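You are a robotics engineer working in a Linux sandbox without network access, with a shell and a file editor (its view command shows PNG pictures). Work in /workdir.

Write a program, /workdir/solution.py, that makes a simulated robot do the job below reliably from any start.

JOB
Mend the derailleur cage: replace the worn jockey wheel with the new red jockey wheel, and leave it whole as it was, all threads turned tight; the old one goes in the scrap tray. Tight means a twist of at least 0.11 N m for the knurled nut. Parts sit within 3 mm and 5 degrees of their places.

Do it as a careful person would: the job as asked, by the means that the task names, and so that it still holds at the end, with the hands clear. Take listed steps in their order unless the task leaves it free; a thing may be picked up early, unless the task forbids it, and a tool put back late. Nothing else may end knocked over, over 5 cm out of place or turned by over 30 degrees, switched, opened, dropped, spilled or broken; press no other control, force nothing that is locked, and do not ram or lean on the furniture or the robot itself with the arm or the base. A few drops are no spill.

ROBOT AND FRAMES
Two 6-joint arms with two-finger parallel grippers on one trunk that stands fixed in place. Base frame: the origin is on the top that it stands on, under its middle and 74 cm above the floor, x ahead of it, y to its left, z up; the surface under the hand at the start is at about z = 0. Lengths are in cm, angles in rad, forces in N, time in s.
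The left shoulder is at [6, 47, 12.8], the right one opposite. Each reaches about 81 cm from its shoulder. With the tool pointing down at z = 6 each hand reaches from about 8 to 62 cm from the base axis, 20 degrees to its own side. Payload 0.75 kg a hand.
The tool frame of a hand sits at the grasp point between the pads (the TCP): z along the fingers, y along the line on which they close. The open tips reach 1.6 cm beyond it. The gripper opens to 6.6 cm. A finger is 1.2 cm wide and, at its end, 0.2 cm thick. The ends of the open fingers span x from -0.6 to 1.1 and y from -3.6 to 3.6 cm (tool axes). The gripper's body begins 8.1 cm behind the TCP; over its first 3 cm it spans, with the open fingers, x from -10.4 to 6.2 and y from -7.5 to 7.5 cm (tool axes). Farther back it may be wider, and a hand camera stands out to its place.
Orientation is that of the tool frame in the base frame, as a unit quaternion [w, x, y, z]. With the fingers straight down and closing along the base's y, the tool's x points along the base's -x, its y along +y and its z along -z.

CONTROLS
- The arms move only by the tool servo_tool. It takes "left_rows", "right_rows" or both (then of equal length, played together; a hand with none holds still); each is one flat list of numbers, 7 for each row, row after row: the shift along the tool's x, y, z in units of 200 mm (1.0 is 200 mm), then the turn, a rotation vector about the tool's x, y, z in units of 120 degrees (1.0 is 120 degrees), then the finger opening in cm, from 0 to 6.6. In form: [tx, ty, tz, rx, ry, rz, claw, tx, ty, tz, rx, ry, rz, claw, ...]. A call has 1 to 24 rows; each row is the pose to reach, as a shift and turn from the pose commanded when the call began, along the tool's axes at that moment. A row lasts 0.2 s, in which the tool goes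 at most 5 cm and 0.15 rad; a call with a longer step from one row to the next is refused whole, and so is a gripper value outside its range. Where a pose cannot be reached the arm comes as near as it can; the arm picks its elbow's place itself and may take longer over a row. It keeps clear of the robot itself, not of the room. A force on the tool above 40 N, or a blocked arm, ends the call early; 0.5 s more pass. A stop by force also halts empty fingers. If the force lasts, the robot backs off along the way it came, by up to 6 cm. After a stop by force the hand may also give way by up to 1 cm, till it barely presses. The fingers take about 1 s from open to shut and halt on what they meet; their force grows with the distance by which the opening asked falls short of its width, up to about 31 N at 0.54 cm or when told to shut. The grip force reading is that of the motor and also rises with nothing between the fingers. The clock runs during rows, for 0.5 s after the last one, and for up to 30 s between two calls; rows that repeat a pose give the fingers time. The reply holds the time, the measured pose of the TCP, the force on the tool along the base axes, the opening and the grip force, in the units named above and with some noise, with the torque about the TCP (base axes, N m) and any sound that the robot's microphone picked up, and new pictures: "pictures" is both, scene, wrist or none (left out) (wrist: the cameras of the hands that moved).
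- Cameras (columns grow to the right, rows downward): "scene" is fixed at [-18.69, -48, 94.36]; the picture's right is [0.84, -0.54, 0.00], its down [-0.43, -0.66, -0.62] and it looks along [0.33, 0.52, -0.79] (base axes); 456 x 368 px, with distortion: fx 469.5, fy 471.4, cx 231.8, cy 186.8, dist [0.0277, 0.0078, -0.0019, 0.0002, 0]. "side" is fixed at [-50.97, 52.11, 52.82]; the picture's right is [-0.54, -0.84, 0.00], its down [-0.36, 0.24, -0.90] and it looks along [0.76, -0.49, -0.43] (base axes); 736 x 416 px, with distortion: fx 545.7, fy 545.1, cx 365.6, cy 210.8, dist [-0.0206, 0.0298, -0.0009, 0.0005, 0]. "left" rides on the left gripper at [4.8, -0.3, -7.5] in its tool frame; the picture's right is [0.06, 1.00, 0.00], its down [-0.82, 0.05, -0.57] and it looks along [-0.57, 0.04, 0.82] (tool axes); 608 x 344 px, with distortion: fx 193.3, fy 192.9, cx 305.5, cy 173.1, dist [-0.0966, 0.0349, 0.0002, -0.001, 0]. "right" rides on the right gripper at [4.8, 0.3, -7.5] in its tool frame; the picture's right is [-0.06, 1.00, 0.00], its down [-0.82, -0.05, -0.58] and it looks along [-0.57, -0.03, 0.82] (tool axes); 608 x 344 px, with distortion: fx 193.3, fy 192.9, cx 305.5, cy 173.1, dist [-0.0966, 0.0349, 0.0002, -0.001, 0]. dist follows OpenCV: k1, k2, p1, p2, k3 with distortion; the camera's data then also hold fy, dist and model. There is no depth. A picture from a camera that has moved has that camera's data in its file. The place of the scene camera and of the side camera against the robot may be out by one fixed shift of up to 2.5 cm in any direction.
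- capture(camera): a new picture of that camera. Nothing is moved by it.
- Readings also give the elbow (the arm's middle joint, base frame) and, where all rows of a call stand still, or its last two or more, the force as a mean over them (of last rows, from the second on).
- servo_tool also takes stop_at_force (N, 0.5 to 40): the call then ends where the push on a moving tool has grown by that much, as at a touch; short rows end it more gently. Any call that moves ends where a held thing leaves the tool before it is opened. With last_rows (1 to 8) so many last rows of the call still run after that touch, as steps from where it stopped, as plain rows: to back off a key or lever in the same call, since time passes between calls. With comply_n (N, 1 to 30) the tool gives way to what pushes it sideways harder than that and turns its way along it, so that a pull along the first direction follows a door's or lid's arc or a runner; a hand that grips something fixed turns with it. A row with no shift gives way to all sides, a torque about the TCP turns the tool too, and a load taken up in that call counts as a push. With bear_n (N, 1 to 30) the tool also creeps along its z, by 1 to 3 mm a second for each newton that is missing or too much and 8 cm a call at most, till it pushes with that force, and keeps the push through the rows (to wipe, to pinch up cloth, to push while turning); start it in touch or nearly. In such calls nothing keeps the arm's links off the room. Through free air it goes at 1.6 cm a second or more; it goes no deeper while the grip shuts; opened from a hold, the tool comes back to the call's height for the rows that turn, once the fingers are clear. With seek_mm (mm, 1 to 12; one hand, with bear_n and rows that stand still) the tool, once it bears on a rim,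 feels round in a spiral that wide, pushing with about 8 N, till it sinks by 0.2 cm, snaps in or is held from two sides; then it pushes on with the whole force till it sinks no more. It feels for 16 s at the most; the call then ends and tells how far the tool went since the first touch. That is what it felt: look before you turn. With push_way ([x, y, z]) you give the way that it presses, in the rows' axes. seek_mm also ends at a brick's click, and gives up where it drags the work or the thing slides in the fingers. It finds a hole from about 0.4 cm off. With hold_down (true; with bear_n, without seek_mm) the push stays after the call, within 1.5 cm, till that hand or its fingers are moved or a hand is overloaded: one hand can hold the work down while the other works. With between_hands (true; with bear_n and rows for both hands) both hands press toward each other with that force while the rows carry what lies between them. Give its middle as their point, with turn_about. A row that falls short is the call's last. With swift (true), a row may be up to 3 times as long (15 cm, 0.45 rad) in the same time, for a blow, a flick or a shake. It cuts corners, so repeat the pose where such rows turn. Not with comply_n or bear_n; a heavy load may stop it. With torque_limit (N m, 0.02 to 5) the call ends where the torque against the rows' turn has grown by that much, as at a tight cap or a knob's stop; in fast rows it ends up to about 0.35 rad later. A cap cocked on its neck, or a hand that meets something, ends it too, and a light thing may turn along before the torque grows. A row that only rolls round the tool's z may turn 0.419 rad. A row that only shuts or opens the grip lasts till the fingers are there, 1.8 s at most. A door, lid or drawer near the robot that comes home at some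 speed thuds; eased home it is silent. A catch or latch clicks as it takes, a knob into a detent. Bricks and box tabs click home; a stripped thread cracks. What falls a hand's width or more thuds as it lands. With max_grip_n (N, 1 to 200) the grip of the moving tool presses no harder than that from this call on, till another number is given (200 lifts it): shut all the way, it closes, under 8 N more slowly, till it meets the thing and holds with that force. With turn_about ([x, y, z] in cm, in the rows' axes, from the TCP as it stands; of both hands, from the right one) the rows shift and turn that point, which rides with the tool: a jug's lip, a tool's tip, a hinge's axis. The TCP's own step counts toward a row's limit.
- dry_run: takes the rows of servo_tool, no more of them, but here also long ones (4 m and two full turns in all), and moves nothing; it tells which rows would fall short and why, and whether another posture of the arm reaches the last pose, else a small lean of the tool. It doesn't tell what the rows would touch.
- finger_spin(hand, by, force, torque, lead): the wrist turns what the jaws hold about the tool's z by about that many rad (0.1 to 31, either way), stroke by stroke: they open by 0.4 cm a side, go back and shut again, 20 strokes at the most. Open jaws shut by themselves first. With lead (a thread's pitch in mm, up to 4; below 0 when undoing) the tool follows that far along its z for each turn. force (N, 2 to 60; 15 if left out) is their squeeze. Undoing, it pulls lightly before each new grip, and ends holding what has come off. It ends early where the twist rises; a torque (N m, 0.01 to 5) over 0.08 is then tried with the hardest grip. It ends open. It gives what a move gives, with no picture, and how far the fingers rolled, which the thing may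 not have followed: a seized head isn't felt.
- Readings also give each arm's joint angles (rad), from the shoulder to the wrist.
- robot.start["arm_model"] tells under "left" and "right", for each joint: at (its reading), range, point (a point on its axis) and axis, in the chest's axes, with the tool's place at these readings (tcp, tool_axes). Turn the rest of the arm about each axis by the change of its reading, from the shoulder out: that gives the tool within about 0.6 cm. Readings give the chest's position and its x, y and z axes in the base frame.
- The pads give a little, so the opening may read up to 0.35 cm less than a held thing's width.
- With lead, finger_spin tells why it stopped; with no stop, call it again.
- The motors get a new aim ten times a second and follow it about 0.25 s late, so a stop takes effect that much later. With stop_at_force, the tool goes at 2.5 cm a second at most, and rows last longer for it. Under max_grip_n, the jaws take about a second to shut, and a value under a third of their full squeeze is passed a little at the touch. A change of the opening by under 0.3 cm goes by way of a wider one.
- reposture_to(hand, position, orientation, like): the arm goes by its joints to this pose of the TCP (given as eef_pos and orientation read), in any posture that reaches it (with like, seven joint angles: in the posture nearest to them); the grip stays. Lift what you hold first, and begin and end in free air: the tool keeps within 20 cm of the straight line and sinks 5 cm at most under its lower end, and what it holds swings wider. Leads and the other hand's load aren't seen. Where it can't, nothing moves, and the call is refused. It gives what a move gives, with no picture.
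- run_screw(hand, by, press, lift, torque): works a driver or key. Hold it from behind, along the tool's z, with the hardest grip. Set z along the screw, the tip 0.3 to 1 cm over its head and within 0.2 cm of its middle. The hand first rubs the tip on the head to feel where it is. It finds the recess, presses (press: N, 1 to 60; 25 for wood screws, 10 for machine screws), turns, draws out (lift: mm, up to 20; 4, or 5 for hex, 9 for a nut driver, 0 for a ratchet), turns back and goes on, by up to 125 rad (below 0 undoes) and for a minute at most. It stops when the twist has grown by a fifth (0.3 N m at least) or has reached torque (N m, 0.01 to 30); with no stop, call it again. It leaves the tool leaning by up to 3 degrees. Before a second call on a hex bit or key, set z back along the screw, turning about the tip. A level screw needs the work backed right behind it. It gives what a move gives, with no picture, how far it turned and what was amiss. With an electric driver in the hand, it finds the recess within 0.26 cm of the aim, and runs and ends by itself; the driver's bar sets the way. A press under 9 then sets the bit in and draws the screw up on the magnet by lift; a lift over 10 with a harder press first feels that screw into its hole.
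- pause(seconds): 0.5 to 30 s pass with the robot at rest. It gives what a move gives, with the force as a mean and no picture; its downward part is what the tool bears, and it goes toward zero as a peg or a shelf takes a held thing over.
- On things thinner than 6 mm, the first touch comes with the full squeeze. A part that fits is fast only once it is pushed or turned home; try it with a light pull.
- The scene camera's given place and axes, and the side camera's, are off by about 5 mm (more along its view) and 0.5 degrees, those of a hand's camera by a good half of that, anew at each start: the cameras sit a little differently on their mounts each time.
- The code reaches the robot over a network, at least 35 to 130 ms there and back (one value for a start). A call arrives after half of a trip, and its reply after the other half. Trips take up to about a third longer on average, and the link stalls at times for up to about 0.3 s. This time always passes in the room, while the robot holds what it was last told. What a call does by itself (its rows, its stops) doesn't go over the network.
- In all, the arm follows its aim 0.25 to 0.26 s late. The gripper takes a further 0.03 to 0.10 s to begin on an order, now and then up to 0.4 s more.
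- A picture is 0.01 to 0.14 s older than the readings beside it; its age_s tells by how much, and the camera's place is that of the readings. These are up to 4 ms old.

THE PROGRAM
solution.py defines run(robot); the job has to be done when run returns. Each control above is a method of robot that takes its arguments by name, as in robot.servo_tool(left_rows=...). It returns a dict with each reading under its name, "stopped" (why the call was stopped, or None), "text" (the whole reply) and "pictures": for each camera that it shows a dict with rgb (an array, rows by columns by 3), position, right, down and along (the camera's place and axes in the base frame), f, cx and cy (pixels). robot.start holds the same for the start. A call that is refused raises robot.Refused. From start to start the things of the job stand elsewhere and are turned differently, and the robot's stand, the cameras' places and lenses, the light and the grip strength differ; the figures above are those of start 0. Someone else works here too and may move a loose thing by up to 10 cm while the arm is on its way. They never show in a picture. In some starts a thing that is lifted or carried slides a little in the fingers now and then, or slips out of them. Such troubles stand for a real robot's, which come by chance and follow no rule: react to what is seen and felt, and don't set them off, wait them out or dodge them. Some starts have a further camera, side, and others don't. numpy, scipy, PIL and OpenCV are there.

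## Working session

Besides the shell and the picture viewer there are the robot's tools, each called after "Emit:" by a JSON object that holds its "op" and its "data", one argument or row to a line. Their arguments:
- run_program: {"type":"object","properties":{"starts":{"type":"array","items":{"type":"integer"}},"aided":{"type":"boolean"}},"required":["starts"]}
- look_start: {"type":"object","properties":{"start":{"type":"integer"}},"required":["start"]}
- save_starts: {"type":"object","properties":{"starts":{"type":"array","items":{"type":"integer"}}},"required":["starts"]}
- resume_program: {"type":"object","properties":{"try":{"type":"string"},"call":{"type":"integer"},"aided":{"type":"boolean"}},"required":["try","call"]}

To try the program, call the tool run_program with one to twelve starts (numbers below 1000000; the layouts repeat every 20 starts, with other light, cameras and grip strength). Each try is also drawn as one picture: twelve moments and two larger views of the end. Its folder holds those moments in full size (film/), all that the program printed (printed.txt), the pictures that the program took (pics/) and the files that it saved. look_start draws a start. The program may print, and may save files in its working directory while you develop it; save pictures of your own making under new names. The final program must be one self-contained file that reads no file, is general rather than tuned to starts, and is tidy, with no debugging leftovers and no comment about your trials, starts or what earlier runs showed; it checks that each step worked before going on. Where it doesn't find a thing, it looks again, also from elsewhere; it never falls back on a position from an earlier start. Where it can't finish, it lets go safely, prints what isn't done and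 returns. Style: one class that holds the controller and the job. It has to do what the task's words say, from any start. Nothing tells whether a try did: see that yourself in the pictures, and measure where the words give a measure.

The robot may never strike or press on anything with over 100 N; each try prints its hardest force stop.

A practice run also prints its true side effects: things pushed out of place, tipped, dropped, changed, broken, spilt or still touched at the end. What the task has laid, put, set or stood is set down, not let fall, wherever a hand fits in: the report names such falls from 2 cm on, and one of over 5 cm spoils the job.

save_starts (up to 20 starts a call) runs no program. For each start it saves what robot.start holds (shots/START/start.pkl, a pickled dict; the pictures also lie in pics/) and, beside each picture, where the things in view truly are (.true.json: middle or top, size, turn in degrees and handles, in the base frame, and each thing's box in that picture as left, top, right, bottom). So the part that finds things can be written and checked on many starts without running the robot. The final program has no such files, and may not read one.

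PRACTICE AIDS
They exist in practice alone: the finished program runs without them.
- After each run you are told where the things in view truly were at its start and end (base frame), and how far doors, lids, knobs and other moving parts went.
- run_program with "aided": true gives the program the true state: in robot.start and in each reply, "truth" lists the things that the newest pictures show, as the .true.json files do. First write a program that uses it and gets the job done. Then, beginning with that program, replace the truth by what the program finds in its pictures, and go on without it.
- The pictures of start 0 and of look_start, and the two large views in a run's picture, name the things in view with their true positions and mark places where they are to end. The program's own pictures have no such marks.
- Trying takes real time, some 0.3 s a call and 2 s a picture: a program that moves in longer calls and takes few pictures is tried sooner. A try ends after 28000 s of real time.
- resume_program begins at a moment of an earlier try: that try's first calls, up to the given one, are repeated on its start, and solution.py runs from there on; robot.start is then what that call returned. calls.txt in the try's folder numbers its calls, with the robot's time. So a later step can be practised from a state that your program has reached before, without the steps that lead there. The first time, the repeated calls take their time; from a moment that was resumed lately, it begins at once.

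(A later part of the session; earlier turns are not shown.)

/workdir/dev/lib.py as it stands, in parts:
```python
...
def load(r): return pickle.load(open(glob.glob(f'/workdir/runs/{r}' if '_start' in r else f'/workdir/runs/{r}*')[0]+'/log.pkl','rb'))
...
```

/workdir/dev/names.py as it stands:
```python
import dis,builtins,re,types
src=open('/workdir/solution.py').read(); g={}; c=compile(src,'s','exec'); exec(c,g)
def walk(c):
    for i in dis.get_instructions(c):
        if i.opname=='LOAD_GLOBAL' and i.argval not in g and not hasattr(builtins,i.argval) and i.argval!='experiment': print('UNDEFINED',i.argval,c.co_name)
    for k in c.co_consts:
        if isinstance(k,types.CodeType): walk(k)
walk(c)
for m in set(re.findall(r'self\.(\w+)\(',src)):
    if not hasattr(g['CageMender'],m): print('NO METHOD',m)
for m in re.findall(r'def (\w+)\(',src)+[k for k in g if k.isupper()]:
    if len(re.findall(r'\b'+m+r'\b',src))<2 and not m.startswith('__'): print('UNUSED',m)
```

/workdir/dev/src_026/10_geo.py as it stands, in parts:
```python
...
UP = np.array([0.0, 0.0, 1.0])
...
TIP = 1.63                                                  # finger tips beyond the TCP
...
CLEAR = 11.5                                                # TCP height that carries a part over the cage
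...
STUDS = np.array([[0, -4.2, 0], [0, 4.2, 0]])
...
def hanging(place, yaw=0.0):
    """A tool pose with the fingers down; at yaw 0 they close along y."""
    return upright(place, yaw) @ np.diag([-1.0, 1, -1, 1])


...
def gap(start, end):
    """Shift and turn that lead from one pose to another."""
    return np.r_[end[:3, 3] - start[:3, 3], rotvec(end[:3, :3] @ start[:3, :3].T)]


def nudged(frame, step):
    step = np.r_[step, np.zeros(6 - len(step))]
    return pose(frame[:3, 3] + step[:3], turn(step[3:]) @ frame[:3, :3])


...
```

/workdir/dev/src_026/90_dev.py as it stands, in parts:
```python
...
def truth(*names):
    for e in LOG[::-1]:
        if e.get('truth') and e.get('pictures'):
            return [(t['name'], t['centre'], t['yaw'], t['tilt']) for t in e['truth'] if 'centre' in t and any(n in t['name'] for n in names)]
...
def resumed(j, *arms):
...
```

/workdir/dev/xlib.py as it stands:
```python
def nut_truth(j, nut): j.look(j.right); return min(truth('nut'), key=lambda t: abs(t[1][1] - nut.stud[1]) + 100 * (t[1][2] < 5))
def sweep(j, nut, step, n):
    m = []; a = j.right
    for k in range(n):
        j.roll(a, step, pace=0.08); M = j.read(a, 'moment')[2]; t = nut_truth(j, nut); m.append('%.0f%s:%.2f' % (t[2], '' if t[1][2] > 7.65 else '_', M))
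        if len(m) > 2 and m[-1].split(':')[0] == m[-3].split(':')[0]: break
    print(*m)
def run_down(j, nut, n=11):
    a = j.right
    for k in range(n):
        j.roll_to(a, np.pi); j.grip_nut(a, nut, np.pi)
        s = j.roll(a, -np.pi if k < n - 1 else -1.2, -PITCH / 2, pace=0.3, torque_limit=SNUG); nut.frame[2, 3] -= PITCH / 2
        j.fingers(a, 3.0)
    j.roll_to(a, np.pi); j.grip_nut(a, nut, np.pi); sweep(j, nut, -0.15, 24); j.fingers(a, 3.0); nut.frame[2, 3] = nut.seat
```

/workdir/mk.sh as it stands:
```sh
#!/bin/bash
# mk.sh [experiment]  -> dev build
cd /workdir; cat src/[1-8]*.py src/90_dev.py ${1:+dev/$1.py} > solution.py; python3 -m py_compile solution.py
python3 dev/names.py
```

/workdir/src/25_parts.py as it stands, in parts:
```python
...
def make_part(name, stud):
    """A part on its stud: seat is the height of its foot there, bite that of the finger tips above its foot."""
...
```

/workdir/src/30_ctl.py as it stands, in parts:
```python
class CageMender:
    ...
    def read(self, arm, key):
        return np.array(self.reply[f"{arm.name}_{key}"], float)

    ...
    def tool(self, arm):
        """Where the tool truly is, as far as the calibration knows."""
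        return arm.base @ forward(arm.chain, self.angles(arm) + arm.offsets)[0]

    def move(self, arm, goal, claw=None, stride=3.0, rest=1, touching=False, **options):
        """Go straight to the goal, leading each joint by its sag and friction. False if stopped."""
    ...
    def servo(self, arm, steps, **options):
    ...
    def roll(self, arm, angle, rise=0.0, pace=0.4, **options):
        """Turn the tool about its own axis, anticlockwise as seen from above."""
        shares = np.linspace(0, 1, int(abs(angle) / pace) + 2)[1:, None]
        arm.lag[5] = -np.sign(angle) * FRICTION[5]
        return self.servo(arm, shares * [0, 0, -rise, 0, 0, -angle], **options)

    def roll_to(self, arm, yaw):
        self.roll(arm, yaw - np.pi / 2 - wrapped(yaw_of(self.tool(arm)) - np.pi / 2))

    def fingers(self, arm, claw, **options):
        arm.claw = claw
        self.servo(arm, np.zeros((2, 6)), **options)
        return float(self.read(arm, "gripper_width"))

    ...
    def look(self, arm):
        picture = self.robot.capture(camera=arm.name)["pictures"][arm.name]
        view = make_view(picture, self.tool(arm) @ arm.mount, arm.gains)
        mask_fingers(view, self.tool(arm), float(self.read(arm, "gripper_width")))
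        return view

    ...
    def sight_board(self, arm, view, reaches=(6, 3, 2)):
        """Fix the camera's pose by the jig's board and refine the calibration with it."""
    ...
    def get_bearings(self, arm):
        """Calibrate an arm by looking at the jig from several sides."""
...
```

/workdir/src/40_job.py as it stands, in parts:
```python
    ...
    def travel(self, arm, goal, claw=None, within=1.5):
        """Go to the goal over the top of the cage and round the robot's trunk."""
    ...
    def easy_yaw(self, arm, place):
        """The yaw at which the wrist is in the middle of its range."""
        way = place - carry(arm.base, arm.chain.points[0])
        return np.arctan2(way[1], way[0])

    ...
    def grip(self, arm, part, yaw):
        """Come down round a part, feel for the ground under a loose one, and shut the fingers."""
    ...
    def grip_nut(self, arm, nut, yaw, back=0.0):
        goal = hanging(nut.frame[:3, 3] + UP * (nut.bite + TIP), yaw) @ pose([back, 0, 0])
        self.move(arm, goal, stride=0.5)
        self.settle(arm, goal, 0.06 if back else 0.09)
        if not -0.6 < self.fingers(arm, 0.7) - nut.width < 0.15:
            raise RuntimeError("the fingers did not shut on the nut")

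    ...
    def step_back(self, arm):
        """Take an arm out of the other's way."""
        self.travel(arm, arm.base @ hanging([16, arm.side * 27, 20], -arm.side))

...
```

Emit:
{"op": "run_program", "data": {
  "starts": [8,9],
  "aided": true
}}

```text
start 8: the program ran to its end; ended at 965 s after 837 calls; force stops 0; side effects: none; picture: runs/036_start8/film.png
truly, at the start (base frame, cm): red jockey wheel middle [12.0, 4.2, 5.4], turned -90.0 degrees; bearing seal middle [12.0, 4.2, 6.0], turned -90.0 degrees; red jockey wheel middle [10.0, -26.8, 2.2], turned -73.0 degrees; bearing seal middle [12.0, -4.2, 6.0], turned -90.0 degrees; dust cover middle [12.0, -4.2, 6.4], turned -90.0 degrees; cage plate middle [12.0, 0.0, 7.3], turned -90.0 degrees; knurled nut middle [12.0, 4.2, 7.7], turned -90.0 degrees; knurled nut middle [12.0, -4.2, 7.7], turned -90.0 degrees; worn jockey wheel middle [12.0, -4.2, 5.4], turned -90.0 degrees; scrap tray top [12.0, 28.0, 0.4], turned -90.0 degrees; leaflet middle [36.8, 6.5, 13.3], turned -105.0 degrees; oil can middle [49.8, 43.0, 9.3], turned -104.0 degrees; scrap tray middle [12.0, 28.0, 1.5], turned -90.0 degrees; wheel rest middle [10.0, -26.8, 0.9], turned -73.0 degrees
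truly, at the end (base frame, cm): red jockey wheel middle [12.0, 4.2, 5.4], turned -90.0 degrees; bearing seal middle [12.0, 4.2, 6.0], turned -90.0 degrees; red jockey wheel middle [10.0, -26.8, 2.2], turned -73.0 degrees; bearing seal middle [12.0, -4.2, 6.0], turned -90.0 degrees; dust cover middle [12.0, -4.2, 6.4], turned -90.0 degrees; cage plate middle [12.0, -0.1, 7.3], turned -90.0 degrees; knurled nut middle [12.0, 4.2, 7.7], turned -36.0 degrees; knurled nut middle [12.0, -4.2, 7.7], turned -23.0 degrees; worn jockey wheel middle [12.0, -4.2, 5.4], turned -90.0 degrees; scrap tray top [12.0, 28.0, 0.4], turned -90.0 degrees; leaflet middle [36.8, 6.5, 13.3], turned -105.0 degrees; scrap tray middle [12.0, 28.0, 1.5], turned -90.0 degrees; oil can middle [49.8, 43.0, 9.3], turned -104.0 degrees; wheel rest middle [10.0, -26.8, 0.9], turned -73.0 degrees
('knurled nut', [12.0, -4.2, 7.7], -75.0, 0)
('knurled nut', [12.0, -4.2, 7.7], -46.0, 0)
loosened ('knurled nut', [12.0, -4.2, 7.7], 39.0, 0)
31:0.04 23:0.05 14:0.07 6:0.06 -3:0.05 -11:0.07 -20:0.08 -28:0.06 -37:-0.01 -46:0.07 -54:0.06 -62:0.10 -71:0.05 -79:0.07 -88:0.08 -96:0.06 -105:0.03 -113:0.06 -122_:0.02 -130_:0.05 -139_:0.05 -144_:0.17 -144_:0.28 -144_:0.24
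off ('knurled nut', [12.1, -4.5, 9.9], -12.0, 1)
started ('knurled nut', [12.0, -4.2, 8.2], 123.0, 0)
56:0.06 47:0.07 39:0.04 30:0.04 22:0.07 13:0.07 4:0.09 -4:0.08 -13:0.20 -20:0.21 -23:0.17 -23:0.23 -23:0.18
('knurled nut', [12.0, 4.2, 7.7], -62.0, 0)
('knurled nut', [12.0, 4.2, 7.7], -33.0, 0)
loosened ('knurled nut', [12.0, 4.2, 7.7], 52.0, 0)
44:0.04 35:0.09 27:0.04 18:0.06 10:0.04 1:0.07 -7:0.07 -16:0.03 -25:0.08 -33:0.11 -42:0.09 -50:0.04 -59:0.04 -68:0.10 -76:0.17 -84:0.26 -90:0.27 -90:0.29 -90:0.24
off ('knurled nut', [12.0, 4.1, 9.9], -18.0, 1)
started ('knurled nut', [12.0, 4.2, 8.2], 117.0, 0)
50:0.06 41:0.04 33:0.04 24:0.07 15:0.06 7:0.06 -2:0.08 -10:0.07 -19:0.20 -27:0.23 -34:0.29 -36:0.23 -36:0.16 -36:0.12
calls 838 pics 98 cpu 10

start 9: the program ran to its end; ended at 998 s after 831 calls; force stops 0; side effects: none; picture: runs/036_start9/film.png
truly, at the start (base frame, cm): red jockey wheel middle [12.0, 4.2, 5.4], turned -90.0 degrees; bearing seal middle [12.0, 4.2, 6.0], turned -90.0 degrees; dust cover middle [12.0, 4.2, 6.4], turned -90.0 degrees; red jockey wheel middle [20.0, -17.6, 2.2], turned -96.0 degrees; bearing seal middle [12.0, -4.2, 6.0], turned -90.0 degrees; cage plate middle [12.0, 0.0, 7.3], turned -90.0 degrees; knurled nut middle [12.0, 4.2, 7.7], turned -90.0 degrees; knurled nut middle [12.0, -4.2, 7.7], turned -90.0 degrees; worn jockey wheel middle [12.0, -4.2, 5.4], turned -90.0 degrees; scrap tray top [12.0, 28.0, 0.4], turned -90.0 degrees; leaflet middle [43.4, -11.2, 13.3], turned -82.0 degrees; wheel rest middle [20.0, -17.6, 0.9], turned -96.0 degrees; oil can middle [49.8, 43.1, 9.3], turned -104.0 degrees; scrap tray middle [12.0, 28.0, 1.5], turned -90.0 degrees
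truly, at the end (base frame, cm): red jockey wheel middle [12.0, 4.2, 5.4], turned -90.0 degrees; bearing seal middle [12.0, 4.2, 6.0], turned -90.0 degrees; dust cover middle [12.0, 4.2, 6.4], turned -90.0 degrees; red jockey wheel middle [20.0, -17.6, 2.2], turned -96.0 degrees; bearing seal middle [12.0, -4.2, 6.0], turned -90.0 degrees; cage plate middle [12.0, -0.1, 7.3], turned -91.0 degrees; knurled nut middle [12.0, 4.2, 7.6], turned -76.0 degrees; knurled nut middle [12.0, -4.2, 7.6], turned -134.0 degrees; worn jockey wheel middle [12.0, -4.2, 5.4], turned -90.0 degrees; scrap tray top [12.0, 28.0, 0.4], turned -90.0 degrees; wheel rest middle [20.0, -17.6, 0.9], turned -96.0 degrees; scrap tray middle [12.0, 28.0, 1.5], turned -90.0 degrees; oil can middle [49.8, 43.1, 9.3], turned -104.0 degrees; leaflet middle [43.4, -11.2, 13.3], turned -82.0 degrees
('knurled nut', [12.0, -4.2, 7.7], -67.0, 0)
('knurled nut', [12.0, -4.2, 7.7], -38.0, 0)
loosened ('knurled nut', [12.0, -4.2, 7.7], 47.0, 0)
39:0.07 31:0.04 22:0.08 14:0.08 5:0.06 -4:0.08 -12:0.03 -21:0.10 -29:0.09 -38:0.03 -46:0.10 -55:0.06 -64:0.08 -72:0.07 -81:0.11 -90:0.11 -98:0.11 -107:0.04 -115:0.13 -124_:0.02 -133_:0.07 -141_:0.06 -143_:0.21 -143_:0.09
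off ('knurled nut', [12.2, -4.5, 10.0], -64.0, 1)
started ('knurled nut', [12.0, -4.2, 8.2], 72.0, 0)
6:0.01 -3:0.06 -12:0.07 -21:0.02 -29:0.03 -38:0.07 -46:0.05 -55:0.04 -64:0.07 -72:0.09 -81:0.05 -90:0.04 -98:0.05 -106:0.06 -115_:0.07 -124_:0.04 -132_:0.03 -134_:0.19 -134_:0.18 -134_:0.19
('knurled nut', [12.0, 4.2, 7.7], -66.0, 0)
('knurled nut', [12.0, 4.2, 7.7], -38.0, 0)
loosened ('knurled nut', [12.0, 4.2, 7.7], 46.0, 0)
38:0.03 30:0.05 21:0.07 12:0.05 4:0.08 -5:0.06 -14:0.04 -22:0.07 -31:0.06 -39:0.08 -48:0.02 -56:0.05 -65:0.06 -74:0.06 -82:0.05 -91:0.06 -99:0.01 -108:0.07 -117:0.02 -125_:0.09 -133_:0.06 -142_:0.06 -143_:0.19 -143_:0.23
off ('knurled nut', [12.0, 4.2, 9.7], -5.0, 0)
started ('knurled nut', [12.0, 4.2, 8.2], 131.0, 0)
62:0.08 53:0.03 45:0.04 36:0.03 28:0.05 19:0.03 11:0.06 2:0.04 -6:0.03 -15:0.04 -23:0.07 -32:0.06 -40:0.06 -49:-0.01 -57_:0.06 -65_:0.06 -74_:0.06 -76_:0.15 -76_:0.11 -76_:0.25
calls 832 pics 116 cpu 11
```

```bash
cd /workdir && cat > dev/nuts3.py <<'E'
import sys; exec(open('/workdir/dev/lib.py').read())
import os
R=[]
for d in sorted(sum([glob.glob(f'/workdir/runs/{r}_start*') for r in sys.argv[1:]],[])):
    L=load(os.path.basename(d)); o=np.array([t['centre'] for t in L[0]['truth'] if 'plate' in t['name']][0])
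    for i,e in enumerate(L):
        if e['tag'].endswith('start_nut/roll'):
            k=i
            while not L[k].get('pictures'): k-=1
            t0=[t for t in L[k]['truth'] if 'nut' in t['name'] and t['centre'][2]>8.5][0]
            pl=lambda x:[(t['centre']-o,t['yaw'],t['tilt'],t['foot_top_z']) for t in x['truth'] if 'plate' in t['name']]
            p0=pl(L[k]); fin=None
            for x in L[i+1:]:
                if x['tag'].endswith('start_nut/roll') or 'take_off' in x['tag']: break
                if x.get('pictures'):
                    c=[t for t in x['truth'] if 'nut' in t['name'] and t['centre'][2]>7 and abs(t['centre'][1]-t0['centre'][1])<1]
                    if c: fin=c[0]; p1=pl(x)
            if fin: R.append((round((t0['yaw']-fin['yaw']+60)%360-60),os.path.basename(d),round(t0['centre'][1]-o[1]),str(p0),str(p1)))
for r in sorted(R): print(*r)
E
python3 dev/nuts3.py 026 031 035; python3 - <<'E'
exec(open('/workdir/dev/lib.py').read())
for r in ('036_start8','036_start9'):
    L=load(r); last=None
    for i,e in enumerate(L):
        if e.get('pictures') and e.get('truth'):
            s=[(t['name'][:6],t['centre'],t['yaw'],t['tilt'],t['foot_top_z']) for t in e['truth'] if 'plate' in t['name']]
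            if s and s!=last: print(r,i,e['tag'][-40:],s); last=s
E
```

```text
-6 035_start8 4 [(array([0., 0., 0.]), -90.0, 0, [6.7, 8.0])] [(array([0., 0., 0.]), -90.0, 0, [6.7, 8.0])]
-2 031_start423 4 [(array([-0.1,  0. ,  0. ]), -90.0, 0, [6.7, 8.0])] [(array([-0.1,  0. ,  0. ]), -90.0, 0, [6.7, 8.0])]
-1 035_start8 -4 [(array([0., 0., 0.]), -90.0, 0, [6.7, 8.0])] [(array([0., 0., 0.]), -90.0, 0, [6.7, 8.0])]
1 026_start11 -4 [(array([ 0. , -0.1,  0. ]), -90.0, 0, [6.7, 8.0])] [(array([ 0. , -0.1,  0. ]), -90.0, 0, [6.7, 8.0])]
2 026_start4 -4 [(array([ 0.1, -0.1,  0. ]), -90.0, 0, [6.7, 8.0])] [(array([ 0.1, -0.1,  0. ]), -90.0, 0, [6.7, 8.0])]
2 031_start322 -4 [(array([0.1, 0. , 0. ]), -90.0, 0, [6.7, 8.0])] [(array([0.1, 0. , 0. ]), -90.0, 0, [6.7, 8.0])]
11 031_start120 4 [(array([0.1, 0. , 0. ]), -90.0, 0, [6.7, 8.0])] [(array([ 0.1, -0.1,  0. ]), -90.0, 0, [6.7, 8.0])]
16 031_start322 4 [(array([0.1, 0. , 0. ]), -90.0, 0, [6.7, 8.0])] [(array([ 0. , -0.1,  0. ]), -90.0, 0, [6.7, 8.0])]
51 026_start14 -4 [(array([0.1, 0. , 0. ]), -90.0, 0, [6.7, 8.0])] [(array([0., 0., 0.]), -89.0, 0, [6.7, 8.0])]
51 026_start4 4 [(array([ 0.1, -0.1,  0. ]), -90.0, 0, [6.7, 8.0])] [(array([0.1, 0. , 0. ]), -90.0, 0, [6.7, 8.0])]
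54 026_start12 -4 [(array([ 0. , -0.1,  0. ]), -90.0, 0, [6.7, 8.0])] [(array([ 0. , -0.1,  0. ]), -90.0, 0, [6.7, 8.0])]
55 026_start12 4 [(array([ 0. , -0.1,  0. ]), -90.0, 0, [6.7, 8.0])] [(array([ 0. , -0.1,  0. ]), -91.0, 0, [6.7, 8.0])]
55 031_start120 -4 [(array([0.1, 0. , 0. ]), -90.0, 0, [6.7, 8.0])] [(array([0.1, 0. , 0. ]), -90.0, 0, [6.7, 8.0])]
55 031_start221 4 [(array([0., 0., 0.]), -90.0, 0, [6.7, 8.0])] [(array([0.1, 0. , 0. ]), -90.0, 0, [6.7, 8.0])]
58 026_start16 4 [(array([ 0. , -0.1,  0. ]), -90.0, 0, [6.7, 8.0])] [(array([ 0. , -0.1,  0. ]), -90.0, 0, [6.7, 8.0])]
59 026_start11 4 [(array([ 0. , -0.1,  0. ]), -90.0, 0, [6.7, 8.0])] [(array([ 0. , -0.1,  0. ]), -90.0, 0, [6.7, 8.0])]
66 031_start8 -4 [(array([0. , 0.1, 0. ]), -90.0, 0, [6.7, 8.0])] [(array([0. , 0.1, 0. ]), -90.0, 0, [6.7, 8.0])]
68 026_start9 -4 [(array([0., 0., 0.]), -90.0, 0, [6.7, 8.0])] [(array([0., 0., 0.]), -89.0, 0, [6.7, 8.0])]
68 031_start8 4 [(array([0. , 0.1, 0. ]), -90.0, 0, [6.7, 8.0])] [(array([0.1, 0. , 0. ]), -90.0, 0, [6.7, 8.0])]
69 026_start13 4 [(array([0., 0., 0.]), -90.0, 0, [6.7, 8.0])] [(array([0., 0., 0.]), -90.0, 0, [6.7, 8.0])]
69 026_start14 4 [(array([0., 0., 0.]), -89.0, 0, [6.7, 8.0])] [(array([ 0. , -0.1,  0. ]), -90.0, 0, [6.7, 8.0])]
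69 026_start16 -4 [(array([ 0. , -0.1,  0. ]), -90.0, 0, [6.7, 8.0])] [(array([ 0. , -0.1,  0. ]), -90.0, 0, [6.7, 8.0])]
69 026_start7 5 [(array([0., 0., 0.]), -89.0, 0, [6.7, 8.0])] [(array([ 0. , -0.1,  0. ]), -90.0, 0, [6.7, 8.0])]
69 026_start9 4 [(array([0., 0., 0.]), -89.0, 0, [6.7, 8.0])] [(array([0., 0., 0.]), -90.0, 0, [6.7, 8.0])]
70 026_start10 -4 [(array([ 0. , -0.1,  0. ]), -90.0, 0, [6.7, 8.0])] [(array([ 0. , -0.1,  0. ]), -90.0, 0, [6.7, 8.0])]
70 026_start10 4 [(array([ 0. , -0.1,  0. ]), -90.0, 0, [6.7, 8.0])] [(array([ 0. , -0.1,  0. ]), -90.0, 0, [6.7, 8.0])]
70 026_start7 -4 [(array([0., 0., 0.]), -89.0, 0, [6.7, 8.0])] [(array([0., 0., 0.]), -89.0, 0, [6.7, 8.0])]
70 031_start19 4 [(array([0., 0., 0.]), -90.0, 0, [6.7, 8.0])] [(array([ 0. , -0.1,  0. ]), -90.0, 0, [6.7, 8.0])]
71 026_start13 -4 [(array([0., 0., 0.]), -90.0, 0, [6.7, 8.0])] [(array([0., 0., 0.]), -90.0, 0, [6.7, 8.0])]
71 031_start221 -4 [(array([0., 0., 0.]), -90.0, 0, [6.7, 8.0])] [(array([0., 0., 0.]), -90.0, 0, [6.7, 8.0])]
72 031_start18 -4 [(array([0., 0., 0.]), -90.0, 0, [6.7, 8.0])] [(array([0., 0., 0.]), -90.0, 0, [6.7, 8.0])]
036_start8 0 start [('cage p', [12.0, 0.0, 7.3], -90.0, 0, [6.7, 8.0])]
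036_start8 311 take_off/check_hold/look [('cage p', [12.1, 0.0, 7.3], -90.0, 0, [6.7, 8.0])]
036_start8 471 nut_truth/look [('cage p', [12.1, -0.1, 7.3], -90.0, 0, [6.7, 8.0])]
036_start8 809 run_down/sweep/nut_truth/look [('cage p', [12.0, -0.1, 7.3], -90.0, 0, [6.7, 8.0])]
036_start9 0 start [('cage p', [12.0, 0.0, 7.3], -90.0, 0, [6.7, 8.0])]
036_start9 661 take_off/check_hold/look [('cage p', [12.0, -0.1, 7.3], -91.0, 0, [6.7, 8.0])]
```

```bash
cd /workdir && grep -n "wrenched" -A1 runs/031_start8/out.txt | cut -c1-200; cat dev/xlib.py > dev/x15.py; cat >> dev/x15.py <<'E'
def experiment(j):
    a = j.right; resumed(j, a)
    j.parts = [make_part('nut', s) for s in STUDS]; plate = make_part('cage plate', np.zeros(3))
    j.travel(a, hanging(UP * CLEAR, np.pi / 2), 1.9); j.sight_board(a, j.look(a)); j.grip(a, plate, np.pi / 2); a.load = None
    T = j.tool(a); print(truth('plate', 'nut'))
    for d in ([0, 1, 0], [0, -1, 0], [0, 1, 0], [1, 0, 0], [-1, 0, 0], [1, 0, 0]):
        for s in (0, 0.1, 0.2, 0.35, 0.5, 0.7):
            j.move(a, nudged(T, np.array(d) * s), touching=True); F = j.read(a, 'contact_force'); j.look(a)
            print(d, s, gap(T, j.tool(a))[:3], F, truth('plate')[0][1:3], [t[2] for t in truth('nut') if t[1][2] > 7])
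    j.move(a, T); j.fingers(a, 1.9); j.move(a, nudged(T, UP * 3))
E
./mk.sh x15
```

```text
1020:wrenched 1 [('knurled nut', [17.8, 0.1, 2.0], 174.0, 0), ('knurled nut', [12.0, -4.2, 7.6], -69.0, 0)]
1021-946 attempt/screw_on/wrench/roll_to/roll r 1235.3 [ 0.12 -4.36  9.9 ] tilt [-0.1 -0.2] yaw 91 F [-0.2 -1.6  0. ] Mz -0.06 w 2.99 g 0.0 
--
1040:wrenched 2 [('knurled nut', [17.8, 0.1, 2.0], 174.0, 0), ('knurled nut', [12.0, -4.2, 7.6], -69.0, 0)]
1041-965 attempt/screw_on/move r 1256.4 [ 0.27 -4.47 12.67] tilt [-0.1 -0.5] yaw 91 F [ 0.4 -0.2 -1.6] Mz -0.03 w 3.02 g 0.0 
--
1215:wrenched 1 [('knurled nut', [12.0, 4.2, 7.6], -74.0, 0), ('knurled nut', [12.0, -4.2, 7.6], -69.0, 0)]
1216-1133 attempt/screw_on/wrench/roll_to/roll r 1497.4 [-0.21  4.09  9.99] tilt [-0.2 -0. ] yaw 93 F [-0.8 -2.7 -1. ] Mz 0.02 w 3.06 g 0.1 
--
1239:wrenched 2 [('knurled nut', [12.0, 4.2, 7.6], -74.0, 0), ('knurled nut', [12.0, -4.2, 7.6], -69.0, 0)]
1240-1156 attempt/screw_on/move r 1523.5 [ 1.63  3.25 12.54] tilt [ 0.4 -1.7] yaw 90 F [-0.5 -0.1 -1.6] Mz -0.01 w 2.99 g 0.1 
UNUSED run_down
```

Emit:
{"op": "resume_program", "data": {
  "try": "031_start8",
  "call": 1156,
  "aided": true
}}

```text
start 8: the program ran to its end; ended at 1602 s after 104 calls; force stops 0; side effects: none; picture: runs/037_start8/film.png
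truly, at the start (base frame, cm): red jockey wheel middle [12.0, 4.2, 5.4], turned -90.0 degrees; bearing seal middle [12.0, 4.2, 6.0], turned -90.0 degrees; red jockey wheel middle [10.0, -26.8, 2.2], turned -73.0 degrees; bearing seal middle [12.0, -4.2, 6.0], turned -90.0 degrees; dust cover middle [12.0, -4.2, 6.4], turned -90.0 degrees; cage plate middle [12.0, 0.0, 7.3], turned -90.0 degrees; knurled nut middle [12.0, 4.2, 7.7], turned -90.0 degrees; knurled nut middle [12.0, -4.2, 7.7], turned -90.0 degrees; worn jockey wheel middle [12.0, -4.2, 5.4], turned -90.0 degrees; scrap tray top [12.0, 28.0, 0.4], turned -90.0 degrees; leaflet middle [36.8, 6.5, 13.3], turned -105.0 degrees; oil can middle [49.8, 43.0, 9.3], turned -104.0 degrees; scrap tray middle [12.0, 28.0, 1.5], turned -90.0 degrees; wheel rest middle [10.0, -26.8, 0.9], turned -73.0 degrees
truly, at the end (base frame, cm): red jockey wheel middle [12.0, 4.2, 5.4], turned -90.0 degrees; bearing seal middle [12.0, 4.2, 6.0], turned -90.0 degrees; red jockey wheel middle [12.0, -4.2, 5.4], turned -133.0 degrees; bearing seal middle [12.0, -4.2, 6.0], turned -90.0 degrees; dust cover middle [12.0, -4.2, 6.4], turned -90.0 degrees; cage plate middle [12.0, 0.1, 7.3], turned -90.0 degrees; knurled nut middle [12.0, 4.2, 7.6], turned -76.0 degrees; knurled nut middle [12.0, -4.2, 7.6], turned -69.0 degrees; worn jockey wheel middle [12.3, 28.0, 0.8], turned -90.0 degrees; scrap tray top [12.0, 28.0, 0.4], turned -90.0 degrees; scrap tray middle [12.0, 28.0, 1.5], turned -90.0 degrees; leaflet middle [36.9, 6.5, 13.3], turned -105.0 degrees; wheel rest middle [10.0, -26.8, 0.9], turned -73.0 degrees; oil can middle [49.8, 43.0, 9.3], turned -104.0 degrees
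9.0]
[0, -1, 0] 0.35 [-0.02 -0.   -0.02] [1.4 6.2 2.4] ([11.9, 0.0, 7.3], -90.0) [-76.0, -69.0]
[0, -1, 0] 0.5 [-0.01 -0.02 -0.02] [1.3 7.3 1.8] ([11.9, -0.1, 7.3], -90.0) [-76.0, -69.0]
[0, -1, 0] 0.7 [-0.   -0.05 -0.02] [ 1.5 12.1  0.8] ([12.0, -0.1, 7.3], -90.0) [-76.0, -69.0]
[0, 1, 0] 0 [ 0.02  0.08 -0.02] [-0.1 -5.8  2.6] ([12.0, 0.0, 7.3], -90.0) [-76.0, -69.0]
[0, 1, 0] 0.1 [ 0.03  0.14 -0.04] [-1.3 -8.   3.8] ([12.0, 0.1, 7.3], -90.0) [-76.0, -69.0]
[0, 1, 0] 0.2 [ 0.02  0.15 -0.04] [-1.5 -8.2  4. ] ([12.0, 0.1, 7.3], -90.0) [-76.0, -69.0]
[0, 1, 0] 0.35 [ 0.02  0.15 -0.05] [ -1.3 -11.    4.4] ([12.0, 0.1, 7.3], -90.0) [-76.0, -69.0]
[0, 1, 0] 0.5 [ 0.02  0.16 -0.05] [  0.2 -13.    6.2] ([12.0, 0.1, 7.3], -90.0) [-76.0, -69.0]
[0, 1, 0] 0.7 [ 0.02  0.19 -0.05] [ -0.4 -17.    7.4] ([12.0, 0.1, 7.3], -90.0) [-76.0, -69.0]
[1, 0, 0] 0 [ 0.02  0.15 -0.05] [1.6 5.5 3.8] ([12.0, 0.1, 7.3], -90.0) [-76.0, -69.0]
[1, 0, 0] 0.1 [ 0.02  0.14 -0.05] [-0.7  4.1  1.1] ([12.0, 0.1, 7.3], -90.0) [-76.0, -69.0]
[1, 0, 0] 0.2 [ 0.02  0.13 -0.05] [ 0.9  1.5 -1.1] ([12.0, 0.1, 7.3], -90.0) [-76.0, -69.0]
[1, 0, 0] 0.35 [ 0.02  0.13 -0.05] [-0.7  0.2 -0.8] ([12.0, 0.1, 7.3], -90.0) [-76.0, -69.0]
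[1, 0, 0] 0.5 [ 0.03  0.12 -0.05] [-1.8 -0.8  0.3] ([12.0, 0.1, 7.3], -90.0) [-76.0, -69.0]
[1, 0, 0] 0.7 [ 0.05  0.13 -0.05] [-2.5 -4.2  0. ] ([12.0, 0.1, 7.3], -90.0) [-76.0, -69.0]
[-1, 0, 0] 0 [ 0.05  0.14 -0.05] [0.7 4.3 0.7] ([12.0, 0.1, 7.3], -90.0) [-76.0, -69.0]
[-1, 0, 0] 0.1 [ 0.04  0.14 -0.05] [3.5 6.7 2.4] ([12.0, 0.1, 7.3], -90.0) [-76.0, -69.0]
[-1, 0, 0] 0.2 [ 0.04  0.13 -0.05] [1.8 5.  3.4] ([12.0, 0.1, 7.3], -90.0) [-76.0, -69.0]
[-1, 0, 0] 0.35 [ 0.04  0.13 -0.05] [2.7 4.9 3.8] ([12.0, 0.1, 7.3], -90.0) [-76.0, -69.0]
[-1, 0, 0] 0.5 [ 0.04  0.13 -0.05] [1.4 3.4 0.1] ([12.0, 0.1, 7.3], -90.0) [-76.0, -69.0]
[-1, 0, 0] 0.7 [ 0.02  0.12 -0.05] [3.8 3.4 1.1] ([12.0, 0.1, 7.3], -90.0) [-76.0, -69.0]
[1, 0, 0] 0 [ 0.01  0.11 -0.05] [ 0.5 -2.9  0.1] ([12.0, 0.1, 7.3], -90.0) [-76.0, -69.0]
[1, 0, 0] 0.1 [ 0.01  0.12 -0.06] [-1.1 -5.1  1.4] ([12.0, 0.1, 7.3], -90.0) [-76.0, -69.0]
[1, 0, 0] 0.2 [ 0.01  0.12 -0.06] [-0.4  5.1  2.9] ([12.0, 0.1, 7.3], -90.0) [-76.0, -69.0]
[1, 0, 0] 0.35 [ 0.01  0.12 -0.05] [0.  3.1 1.6] ([12.0, 0.1, 7.3], -90.0) [-76.0, -69.0]
[1, 0, 0] 0.5 [ 0.02  0.12 -0.05] [-1.5  2.  -1.2] ([12.0, 0.1, 7.3], -90.0) [-76.0, -69.0]
[1, 0, 0] 0.7 [ 0.04  0.12 -0.05] [-1.4  0.3 -0.2] ([12.0, 0.1, 7.3], -90.0) [-76.0, -69.0]
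calls 105 pics 46 cpu 3
```

```bash
cd /workdir && cat >> dev/xlib.py <<'E'
def breakaway(j, nut, way=1, n=14):
    a = j.right
    j.travel(a, hanging(nut.stud + UP * CLEAR, 1.4), 3.0)
    yaw = j.easy_yaw(a, nut.stud) - 0.1 - 0.25 * way
    j.roll_to(a, yaw); j.fingers(a, 4.5); j.grip_nut(a, nut, yaw, 0.55)
    press = np.array([-0.7, -0.4 * way, -0.1, 0, 0, 0]); print('before', nut_truth(j, nut)[2], end=' ')
    j.servo(a, [press / 2, press]); m = []
    for k in range(n):
        j.roll(a, way * 0.03 * (k > 0) + 1e-4 * way, pace=0.08); M = [j.read(a, 'moment')[2]]
        t = nut_truth(j, nut)
        F = j.read(a, 'contact_force'); r = j.tool(a)[:3, 3] - nut.stud
        m.append('%.0f:%.2f(%.2f)' % (t[2], np.mean(M), np.cross(r, F)[2] / 100))
    print(*m)
    j.servo(a, [-press / 2, -press]); j.fingers(a, 4.5)
    j.move(a, hanging(nut.frame[:3, 3] + UP * (nut.height + TIP), yaw), stride=0.5); j.fingers(a, 3.0)
E
cat dev/xlib.py > dev/x15.py; cat >> dev/x15.py <<'E'
def experiment(j):
    a = j.right; resumed(j, a)
    j.parts = [make_part('nut', s) for s in STUDS]; plate = make_part('cage plate', np.zeros(3))
    breakaway(j, j.parts[0])
    j.travel(a, hanging(UP * CLEAR, np.pi / 2), 1.9); j.sight_board(a, j.look(a)); j.grip(a, plate, np.pi / 2); a.load = None
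    T = j.tool(a); print(truth('plate', 'nut'))
    for d in ([0, 1, 0], [0, -1, 0], [0, 1, 0]):
        for s in (0.2, 0.5):
            j.move(a, nudged(T, np.array(d) * s), touching=True); F = j.read(a, 'contact_force'); j.look(a)
            print(d, s, gap(T, j.tool(a))[:3], F, truth('plate')[0][1:3], [t[2] for t in truth('nut') if t[1][2] > 7])
    j.move(a, T); j.fingers(a, 1.9); j.move(a, nudged(T, UP * 3))
    breakaway(j, j.parts[1])
E
./mk.sh x15
```

```text
UNUSED run_down
```

Emit:
{"op": "resume_program", "data": {
  "try": "031_start8",
  "call": 1156,
  "aided": true
}}

```text
start 8: the program ran to its end; ended at 1628 s after 130 calls; force stops 0; side effects: none; picture: runs/038_start8/film.png
truly, at the start (base frame, cm): red jockey wheel middle [12.0, 4.2, 5.4], turned -90.0 degrees; bearing seal middle [12.0, 4.2, 6.0], turned -90.0 degrees; red jockey wheel middle [10.0, -26.8, 2.2], turned -73.0 degrees; bearing seal middle [12.0, -4.2, 6.0], turned -90.0 degrees; dust cover middle [12.0, -4.2, 6.4], turned -90.0 degrees; cage plate middle [12.0, 0.0, 7.3], turned -90.0 degrees; knurled nut middle [12.0, 4.2, 7.7], turned -90.0 degrees; knurled nut middle [12.0, -4.2, 7.7], turned -90.0 degrees; worn jockey wheel middle [12.0, -4.2, 5.4], turned -90.0 degrees; scrap tray top [12.0, 28.0, 0.4], turned -90.0 degrees; leaflet middle [36.8, 6.5, 13.3], turned -105.0 degrees; oil can middle [49.8, 43.0, 9.3], turned -104.0 degrees; scrap tray middle [12.0, 28.0, 1.5], turned -90.0 degrees; wheel rest middle [10.0, -26.8, 0.9], turned -73.0 degrees
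truly, at the end (base frame, cm): red jockey wheel middle [12.0, 4.2, 5.4], turned -90.0 degrees; bearing seal middle [12.0, 4.2, 6.0], turned -90.0 degrees; red jockey wheel middle [12.0, -4.2, 5.4], turned -133.0 degrees; bearing seal middle [12.0, -4.2, 6.0], turned -90.0 degrees; dust cover middle [12.0, -4.2, 6.4], turned -90.0 degrees; cage plate middle [12.0, 0.1, 7.3], turned -90.0 degrees; knurled nut middle [12.0, 4.2, 7.6], turned -53.0 degrees; knurled nut middle [12.0, -4.2, 7.6], turned -51.0 degrees; worn jockey wheel middle [12.3, 28.0, 0.8], turned -90.0 degrees; scrap tray top [12.0, 28.0, 0.4], turned -90.0 degrees; scrap tray middle [12.0, 28.0, 1.5], turned -90.0 degrees; leaflet middle [36.9, 6.5, 13.3], turned -105.0 degrees; wheel rest middle [10.0, -26.8, 0.9], turned -73.0 degrees; oil can middle [49.8, 43.0, 9.3], turned -104.0 degrees
before -69.0 -69:-0.14(0.00) -68:-0.24(0.00) -67:-0.24(-0.01) -65:-0.26(-0.01) -63:-0.24(-0.00) -62:-0.27(-0.00) -61:-0.30(-0.01) -59:-0.24(-0.01) -58:-0.19(-0.01) -57:-0.22(-0.01) -55:-0.25(-0.01) -54:-0.25(-0.01) -52:-0.28(-0.01) -51:-0.24(-0.02)
[('cage plate', [12.1, 0.0, 7.3], -90.0, 0), ('knurled nut', [12.0, 4.2, 7.6], -76.0, 0), ('knurled nut', [12.0, -4.2, 7.6], -51.0, 0)]
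[0, 1, 0] 0.2 [0.02 0.11 0.01] [ -0.8 -10.    0.1] ([12.0, 0.1, 7.3], -90.0) [-76.0, -51.0]
[0, 1, 0] 0.5 [0.02 0.12 0.01] [ -1.6 -11.9   1.3] ([12.0, 0.1, 7.3], -90.0) [-76.0, -51.0]
[0, -1, 0] 0.2 [0.01 0.03 0.03] [1.2 6.1 0. ] ([12.0, 0.0, 7.3], -90.0) [-76.0, -51.0]
[0, -1, 0] 0.5 [-0.01 -0.05  0.02] [ 1.1  8.8 -1.1] ([12.0, -0.1, 7.3], -90.0) [-76.0, -51.0]
[0, 1, 0] 0.2 [-0.    0.12  0.02] [-0.2 -8.7 -0.4] ([12.0, 0.1, 7.3], -90.0) [-76.0, -51.0]
[0, 1, 0] 0.5 [0.01 0.14 0.01] [ -1.9 -15.    1.7] ([12.0, 0.1, 7.3], -90.0) [-76.0, -51.0]
before -76.0 -76:-0.13(0.00) -74:-0.05(-0.00) -72:-0.05(-0.00) -71:-0.04(-0.00) -69:-0.05(-0.00) -67:-0.05(-0.00) -66:-0.06(-0.01) -64:-0.08(-0.00) -62:-0.06(-0.01) -61:-0.04(-0.01) -59:-0.09(-0.00) -57:-0.04(-0.01) -56:-0.09(-0.01) -54:-0.04(-0.01)
calls 131 pics 46 cpu 3
```

```bash
cd /workdir && for r in 8 9; do grep "unscrew/roll\|unscrew/wrench/roll " runs/036_start$r/out.txt | grep "torque_limit\|wrench" | cut -c1-220; done
cat >> dev/xlib.py <<'E'
def shove(j, d, s=0.7):
    a = j.right; plate = make_part('cage plate', np.zeros(3))
    j.travel(a, hanging(UP * CLEAR, np.pi / 2), 1.9); j.grip(a, plate, np.pi / 2); a.load = None
    T = j.tool(a)
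    j.move(a, nudged(T, np.array(d) * s), touching=True, stride=0.3); F = j.read(a, 'contact_force'); g = gap(T, j.tool(a))[:3]
    j.move(a, j.tool(a), touching=True)
    j.fingers(a, 1.9); j.move(a, nudged(T, UP * 3)); j.look(a); print('shove', d, g, F, truth('plate')[0][1:])
def friction(j, nut):
    a = j.right; j.travel(a, hanging(nut.stud + UP * CLEAR, 0.3), 3.0); j.grip_nut(a, nut, 0.3)
    sweep(j, nut, 0.1, 3); sweep(j, nut, -0.1, 3); j.fingers(a, 3.0)
E
cat dev/xlib.py > dev/x16.py; cat >> dev/x16.py <<'E'
def experiment(j):
    a = j.right; j.move(a, a.base @ hanging([20, -47, 27])); j.step_back(a); j.get_bearings(a)
    j.parts = nuts = [make_part('nut', s) for s in STUDS]; nut = nuts[0]
    for way, n in ((1, 12), (-1, 14), (1, 14), (1, 14), (-1, 14), (-1, 14), (-1, 14)): breakaway(j, nut, way, n)
    print(truth('plate'))
    friction(j, nut)
    for d in ([1.5, 0, 0], [-1.5, 0, 0], [0, 1, 0], [0, -1, 0], [1.5, 0, 0], [0, 1, 0]):
        shove(j, d); friction(j, nut)
E
./mk.sh x16
```

```text
147 take_off/unscrew/roll r 136.5 [ 0.04 -4.26  9.04] tilt [ 0.  -0.3] yaw 1 F [-1.  -0.3  0.1] Mz 0.15 w 1.76 g 31.6 {'torque_limit': 0.08} stopped in row 2 (right hand): the torque grew by the amount asked; the command
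160 take_off/unscrew/wrench/roll r 150.7 [ 0.01 -4.83  9.06] tilt [-0.1 -1.1] yaw 91 F [-2.2 -7.7  5. ] Mz -0.05 w 1.66 g 30.5 
171 take_off/unscrew/wrench/roll r 164.4 [ 0.02 -4.75  9.  ] tilt [-0.1 -0.8] yaw 91 F [-2.1 -5.2  1.5] Mz -0.03 w 1.69 g 33.8 
178 take_off/unscrew/roll r 174.8 [ 0.03 -4.26  9.04] tilt [ 0.5 -0.1] yaw 2 F [0.2 0.7 0.7] Mz 0.25 w 1.76 g 32.1 {'torque_limit': 0.08} stopped in row 3 (right hand): the torque grew by the amount asked; the commanded 
195 take_off/unscrew/wrench/roll r 193.5 [ 0.01 -5.18  9.1 ] tilt [-0.3 -1.6] yaw 91 F [-3.4 -8.6  1.9] Mz -0.15 w 1.3 g 32.8 
205 take_off/unscrew/wrench/roll r 205.5 [ 0.01 -4.7   9.02] tilt [-0.1 -0.4] yaw 91 F [ 0.  -0.6 -1.5] Mz -0.01 w 1.73 g 31.5 
214 take_off/unscrew/roll r 219.6 [-0.03 -4.25  9.03] tilt [-0.4 -0.1] yaw 34 F [0.2 1.6 2.2] Mz -0.06 w 1.76 g 32.6 {'torque_limit': 0.08}
552 take_off/unscrew/roll r 610.4 [0.  4.2 9. ] tilt [-0.1  0.1] yaw 2 F [0.6 1.4 0.4] Mz 0.25 w 1.76 g 33.0 {'torque_limit': 0.08} stopped in row 3 (right hand): the torque grew by the amount asked; the commanded pose i
560 take_off/unscrew/wrench/roll r 619.9 [0.01 3.3  9.09] tilt [-0.4 -1.2] yaw 92 F [ -1.5 -10.9   0.3] Mz -0.16 w 1.4 g 22.4 
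579 take_off/unscrew/wrench/roll r 640.9 [0.02 3.68 9.14] tilt [ 0.  -1.3] yaw 92 F [ -1.8 -11.6   0. ] Mz -0.04 w 1.69 g 33.1 
588 take_off/unscrew/roll r 654.1 [0.   4.19 8.97] tilt [-0.1 -0. ] yaw 34 F [-0.7  2.3 -0.2] Mz -0.03 w 1.76 g 33.7 {'torque_limit': 0.08}
140 take_off/unscrew/roll r 141.2 [ 0.04 -4.21  8.96] tilt [-0.  -0.3] yaw 3 F [ 0.3 -0.6  2.4] Mz 0.15 w 1.79 g 28.6 {'torque_limit': 0.08} stopped in row 3 (right hand): the torque grew by the amount asked; the command
153 take_off/unscrew/wrench/roll r 156.5 [-0.03 -5.05  9.1 ] tilt [-0.6 -1.8] yaw 91 F [-3.1 -9.4  5.4] Mz -0.05 w 1.46 g 20.2 
164 take_off/unscrew/wrench/roll r 170.4 [-0.02 -4.81  9.1 ] tilt [-0.3 -0.2] yaw 90 F [-0.6 -2.  -0.3] Mz -0.09 w 1.67 g 28.1 
171 take_off/unscrew/roll r 183.0 [ 0.06 -4.14  9.03] tilt [0.2 0.1] yaw 34 F [-0.6  1.2  2.6] Mz -0.06 w 1.77 g 28.8 {'torque_limit': 0.08}
536 take_off/unscrew/roll r 617.5 [-0.05  4.17  8.92] tilt [-0.3 -0.1] yaw 34 F [-0.1 -0.8  2.6] Mz -0.17 w 1.77 g 29.0 {'torque_limit': 0.08}
UNUSED resumed
UNUSED run_down
```

Emit:
{"op": "run_program", "data": {
  "starts": [9],
  "aided": true
}}

```text
start 9: the program ran to its end; ended at 572 s after 613 calls; force stops 0; side effects: none; picture: runs/039_start9/film.png
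truly, at the start (base frame, cm): red jockey wheel middle [12.0, 4.2, 5.4], turned -90.0 degrees; bearing seal middle [12.0, 4.2, 6.0], turned -90.0 degrees; dust cover middle [12.0, 4.2, 6.4], turned -90.0 degrees; red jockey wheel middle [20.0, -17.6, 2.2], turned -96.0 degrees; bearing seal middle [12.0, -4.2, 6.0], turned -90.0 degrees; cage plate middle [12.0, 0.0, 7.3], turned -90.0 degrees; knurled nut middle [12.0, 4.2, 7.7], turned -90.0 degrees; knurled nut middle [12.0, -4.2, 7.7], turned -90.0 degrees; worn jockey wheel middle [12.0, -4.2, 5.4], turned -90.0 degrees; scrap tray top [12.0, 28.0, 0.4], turned -90.0 degrees; leaflet middle [43.4, -11.2, 13.3], turned -82.0 degrees; wheel rest middle [20.0, -17.6, 0.9], turned -96.0 degrees; oil can middle [49.8, 43.1, 9.3], turned -104.0 degrees; scrap tray middle [12.0, 28.0, 1.5], turned -90.0 degrees
truly, at the end (base frame, cm): red jockey wheel middle [12.0, 4.2, 5.4], turned -90.0 degrees; bearing seal middle [12.0, 4.2, 6.0], turned -90.0 degrees; dust cover middle [12.0, 4.2, 6.4], turned -90.0 degrees; red jockey wheel middle [20.0, -17.6, 2.2], turned -96.0 degrees; bearing seal middle [12.0, -4.2, 6.0], turned -90.0 degrees; cage plate middle [12.0, 0.1, 7.3], turned -90.0 degrees; knurled nut middle [12.0, 4.2, 7.7], turned -90.0 degrees; knurled nut middle [12.0, -4.2, 7.7], turned -90.0 degrees; worn jockey wheel middle [12.0, -4.2, 5.4], turned -90.0 degrees; scrap tray top [12.0, 28.0, 0.4], turned -90.0 degrees; wheel rest middle [20.0, -17.6, 0.9], turned -96.0 degrees; leaflet middle [43.4, -11.2, 13.3], turned -82.0 degrees; scrap tray middle [12.0, 28.0, 1.5], turned -90.0 degrees; oil can middle [49.8, 43.1, 9.3], turned -104.0 degrees
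:-0.24(-0.00) -87:-0.15(0.00) -87:-0.24(-0.01) -86:-0.19(-0.01) -85:-0.23(-0.01) -83:-0.20(-0.01) -82:-0.24(-0.01) -80:-0.17(-0.00)
before -80.0 -80:0.07(0.00) -81:0.17(0.00) -82:0.23(-0.00) -84:0.25(0.00) -85:0.26(0.01) -85:0.23(0.01) -87:0.20(0.01) -88:0.25(0.00) -89:0.21(0.01) -90:0.22(0.02) -90:0.28(0.01) -90:0.27(0.01) -90:0.17(0.02) -90:0.13(0.02)
before -90.0 -90:-0.07(0.00) -90:-0.22(-0.00) -90:-0.18(-0.00) -90:-0.17(0.00) -90:-0.16(-0.00) -90:-0.23(-0.00) -90:-0.26(-0.00) -90:-0.20(-0.00) -89:-0.22(-0.00) -89:-0.18(-0.01) -89:-0.24(-0.01) -87:-0.25(-0.01) -86:-0.21(-0.01) -84:-0.24(-0.01)
before -84.0 -84:-0.09(-0.01) -84:-0.15(-0.00) -84:-0.14(-0.01) -84:-0.16(-0.00) -84:-0.13(-0.01) -84:-0.18(-0.00) -84:-0.20(-0.00) -84:-0.09(-0.00) -84:-0.13(-0.01) -84:-0.15(-0.01) -84:-0.19(-0.01) -84:-0.11(-0.01) -84:-0.13(-0.02) -84:-0.22(-0.02)
before -84.0 -84:0.06(-0.00) -84:0.18(0.00) -84:0.23(0.00) -84:0.21(0.00) -85:0.21(0.01) -86:0.25(0.01) -86:0.08(0.01) -86:0.09(0.01) -86:0.13(0.01) -86:0.13(0.01) -86:0.20(0.01) -88:0.25(0.01) -89:0.22(0.01) -90:0.23(0.01)
before -90.0 -90:0.02(0.01) -90:0.23(0.00) -90:0.15(0.00) -90:0.14(0.01) -90:0.16(0.01) -90:0.39(0.01) -90:0.29(0.01) -90:0.23(0.01) -90:0.17(0.01) -90:0.22(0.02) -90:0.24(0.03) -90:0.17(0.03) -90:0.23(0.03) -90:0.13(0.04)
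before -90.0 -90:0.07(-0.00) -90:0.16(0.00) -90:0.15(0.00) -90:0.17(0.00) -90:0.22(0.00) -90:0.19(0.00) -90:0.17(0.00) -90:0.09(0.00) -90:0.11(0.00) -90:0.17(0.00) -90:0.24(0.00) -90:0.26(0.00) -90:0.31(0.01) -90:0.31(0.01)
[('cage plate', [12.0, 0.0, 7.3], -90.0, 0)]
-90:-0.17 -90:-0.18 -90:-0.15
-90:0.21 -90:0.17 -90:0.14
shove [1.5, 0, 0] [ 0.02 -0.03 -0.01] [-3.9 -3.4  0.5] ([12.1, 0.0, 7.3], -90.0, 0)
-90:-0.16 -90:-0.16 -90:-0.20
-90:0.22 -90:0.22 -90:0.14
shove [-1.5, 0, 0] [-0.05  0.05  0.  ] [3.9 3.6 0.2] ([12.0, 0.0, 7.3], -91.0, 0)
-90:-0.19 -90:-0.17 -90:-0.14
-90:0.19 -90:0.22 -90:0.19
shove [0, 1, 0] [-0.02  0.16 -0.03] [ -1.4 -12.6   2.9] ([12.0, 0.1, 7.3], -90.0, 0)
-90:-0.18 -90:-0.13 -90:-0.20
-90:0.15 -90:0.17 -90:0.14
shove [0, -1, 0] [-0.04 -0.21 -0.01] [ 1.7 14.3  0.4] ([12.0, -0.1, 7.3], -90.0, 0)
-90:-0.11 -90:-0.17 -90:-0.13
-90:0.19 -90:0.17 -90:0.13
shove [1.5, 0, 0] [ 0.07  0.07 -0.01] [-3.6 -3.3  0.8] ([12.0, 0.1, 7.3], -89.0, 0)
-90:-0.14 -90:-0.17 -90:-0.17
-90:0.09 -90:0.20 -90:0.15
shove [0, 1, 0] [ 0.    0.13 -0.04] [ -2.1 -12.6   3. ] ([12.0, 0.1, 7.3], -90.0, 0)
-90:-0.16 -90:-0.13 -90:-0.16
-90:0.17 -90:0.17 -90:0.15
calls 614 pics 161 cpu 9
```

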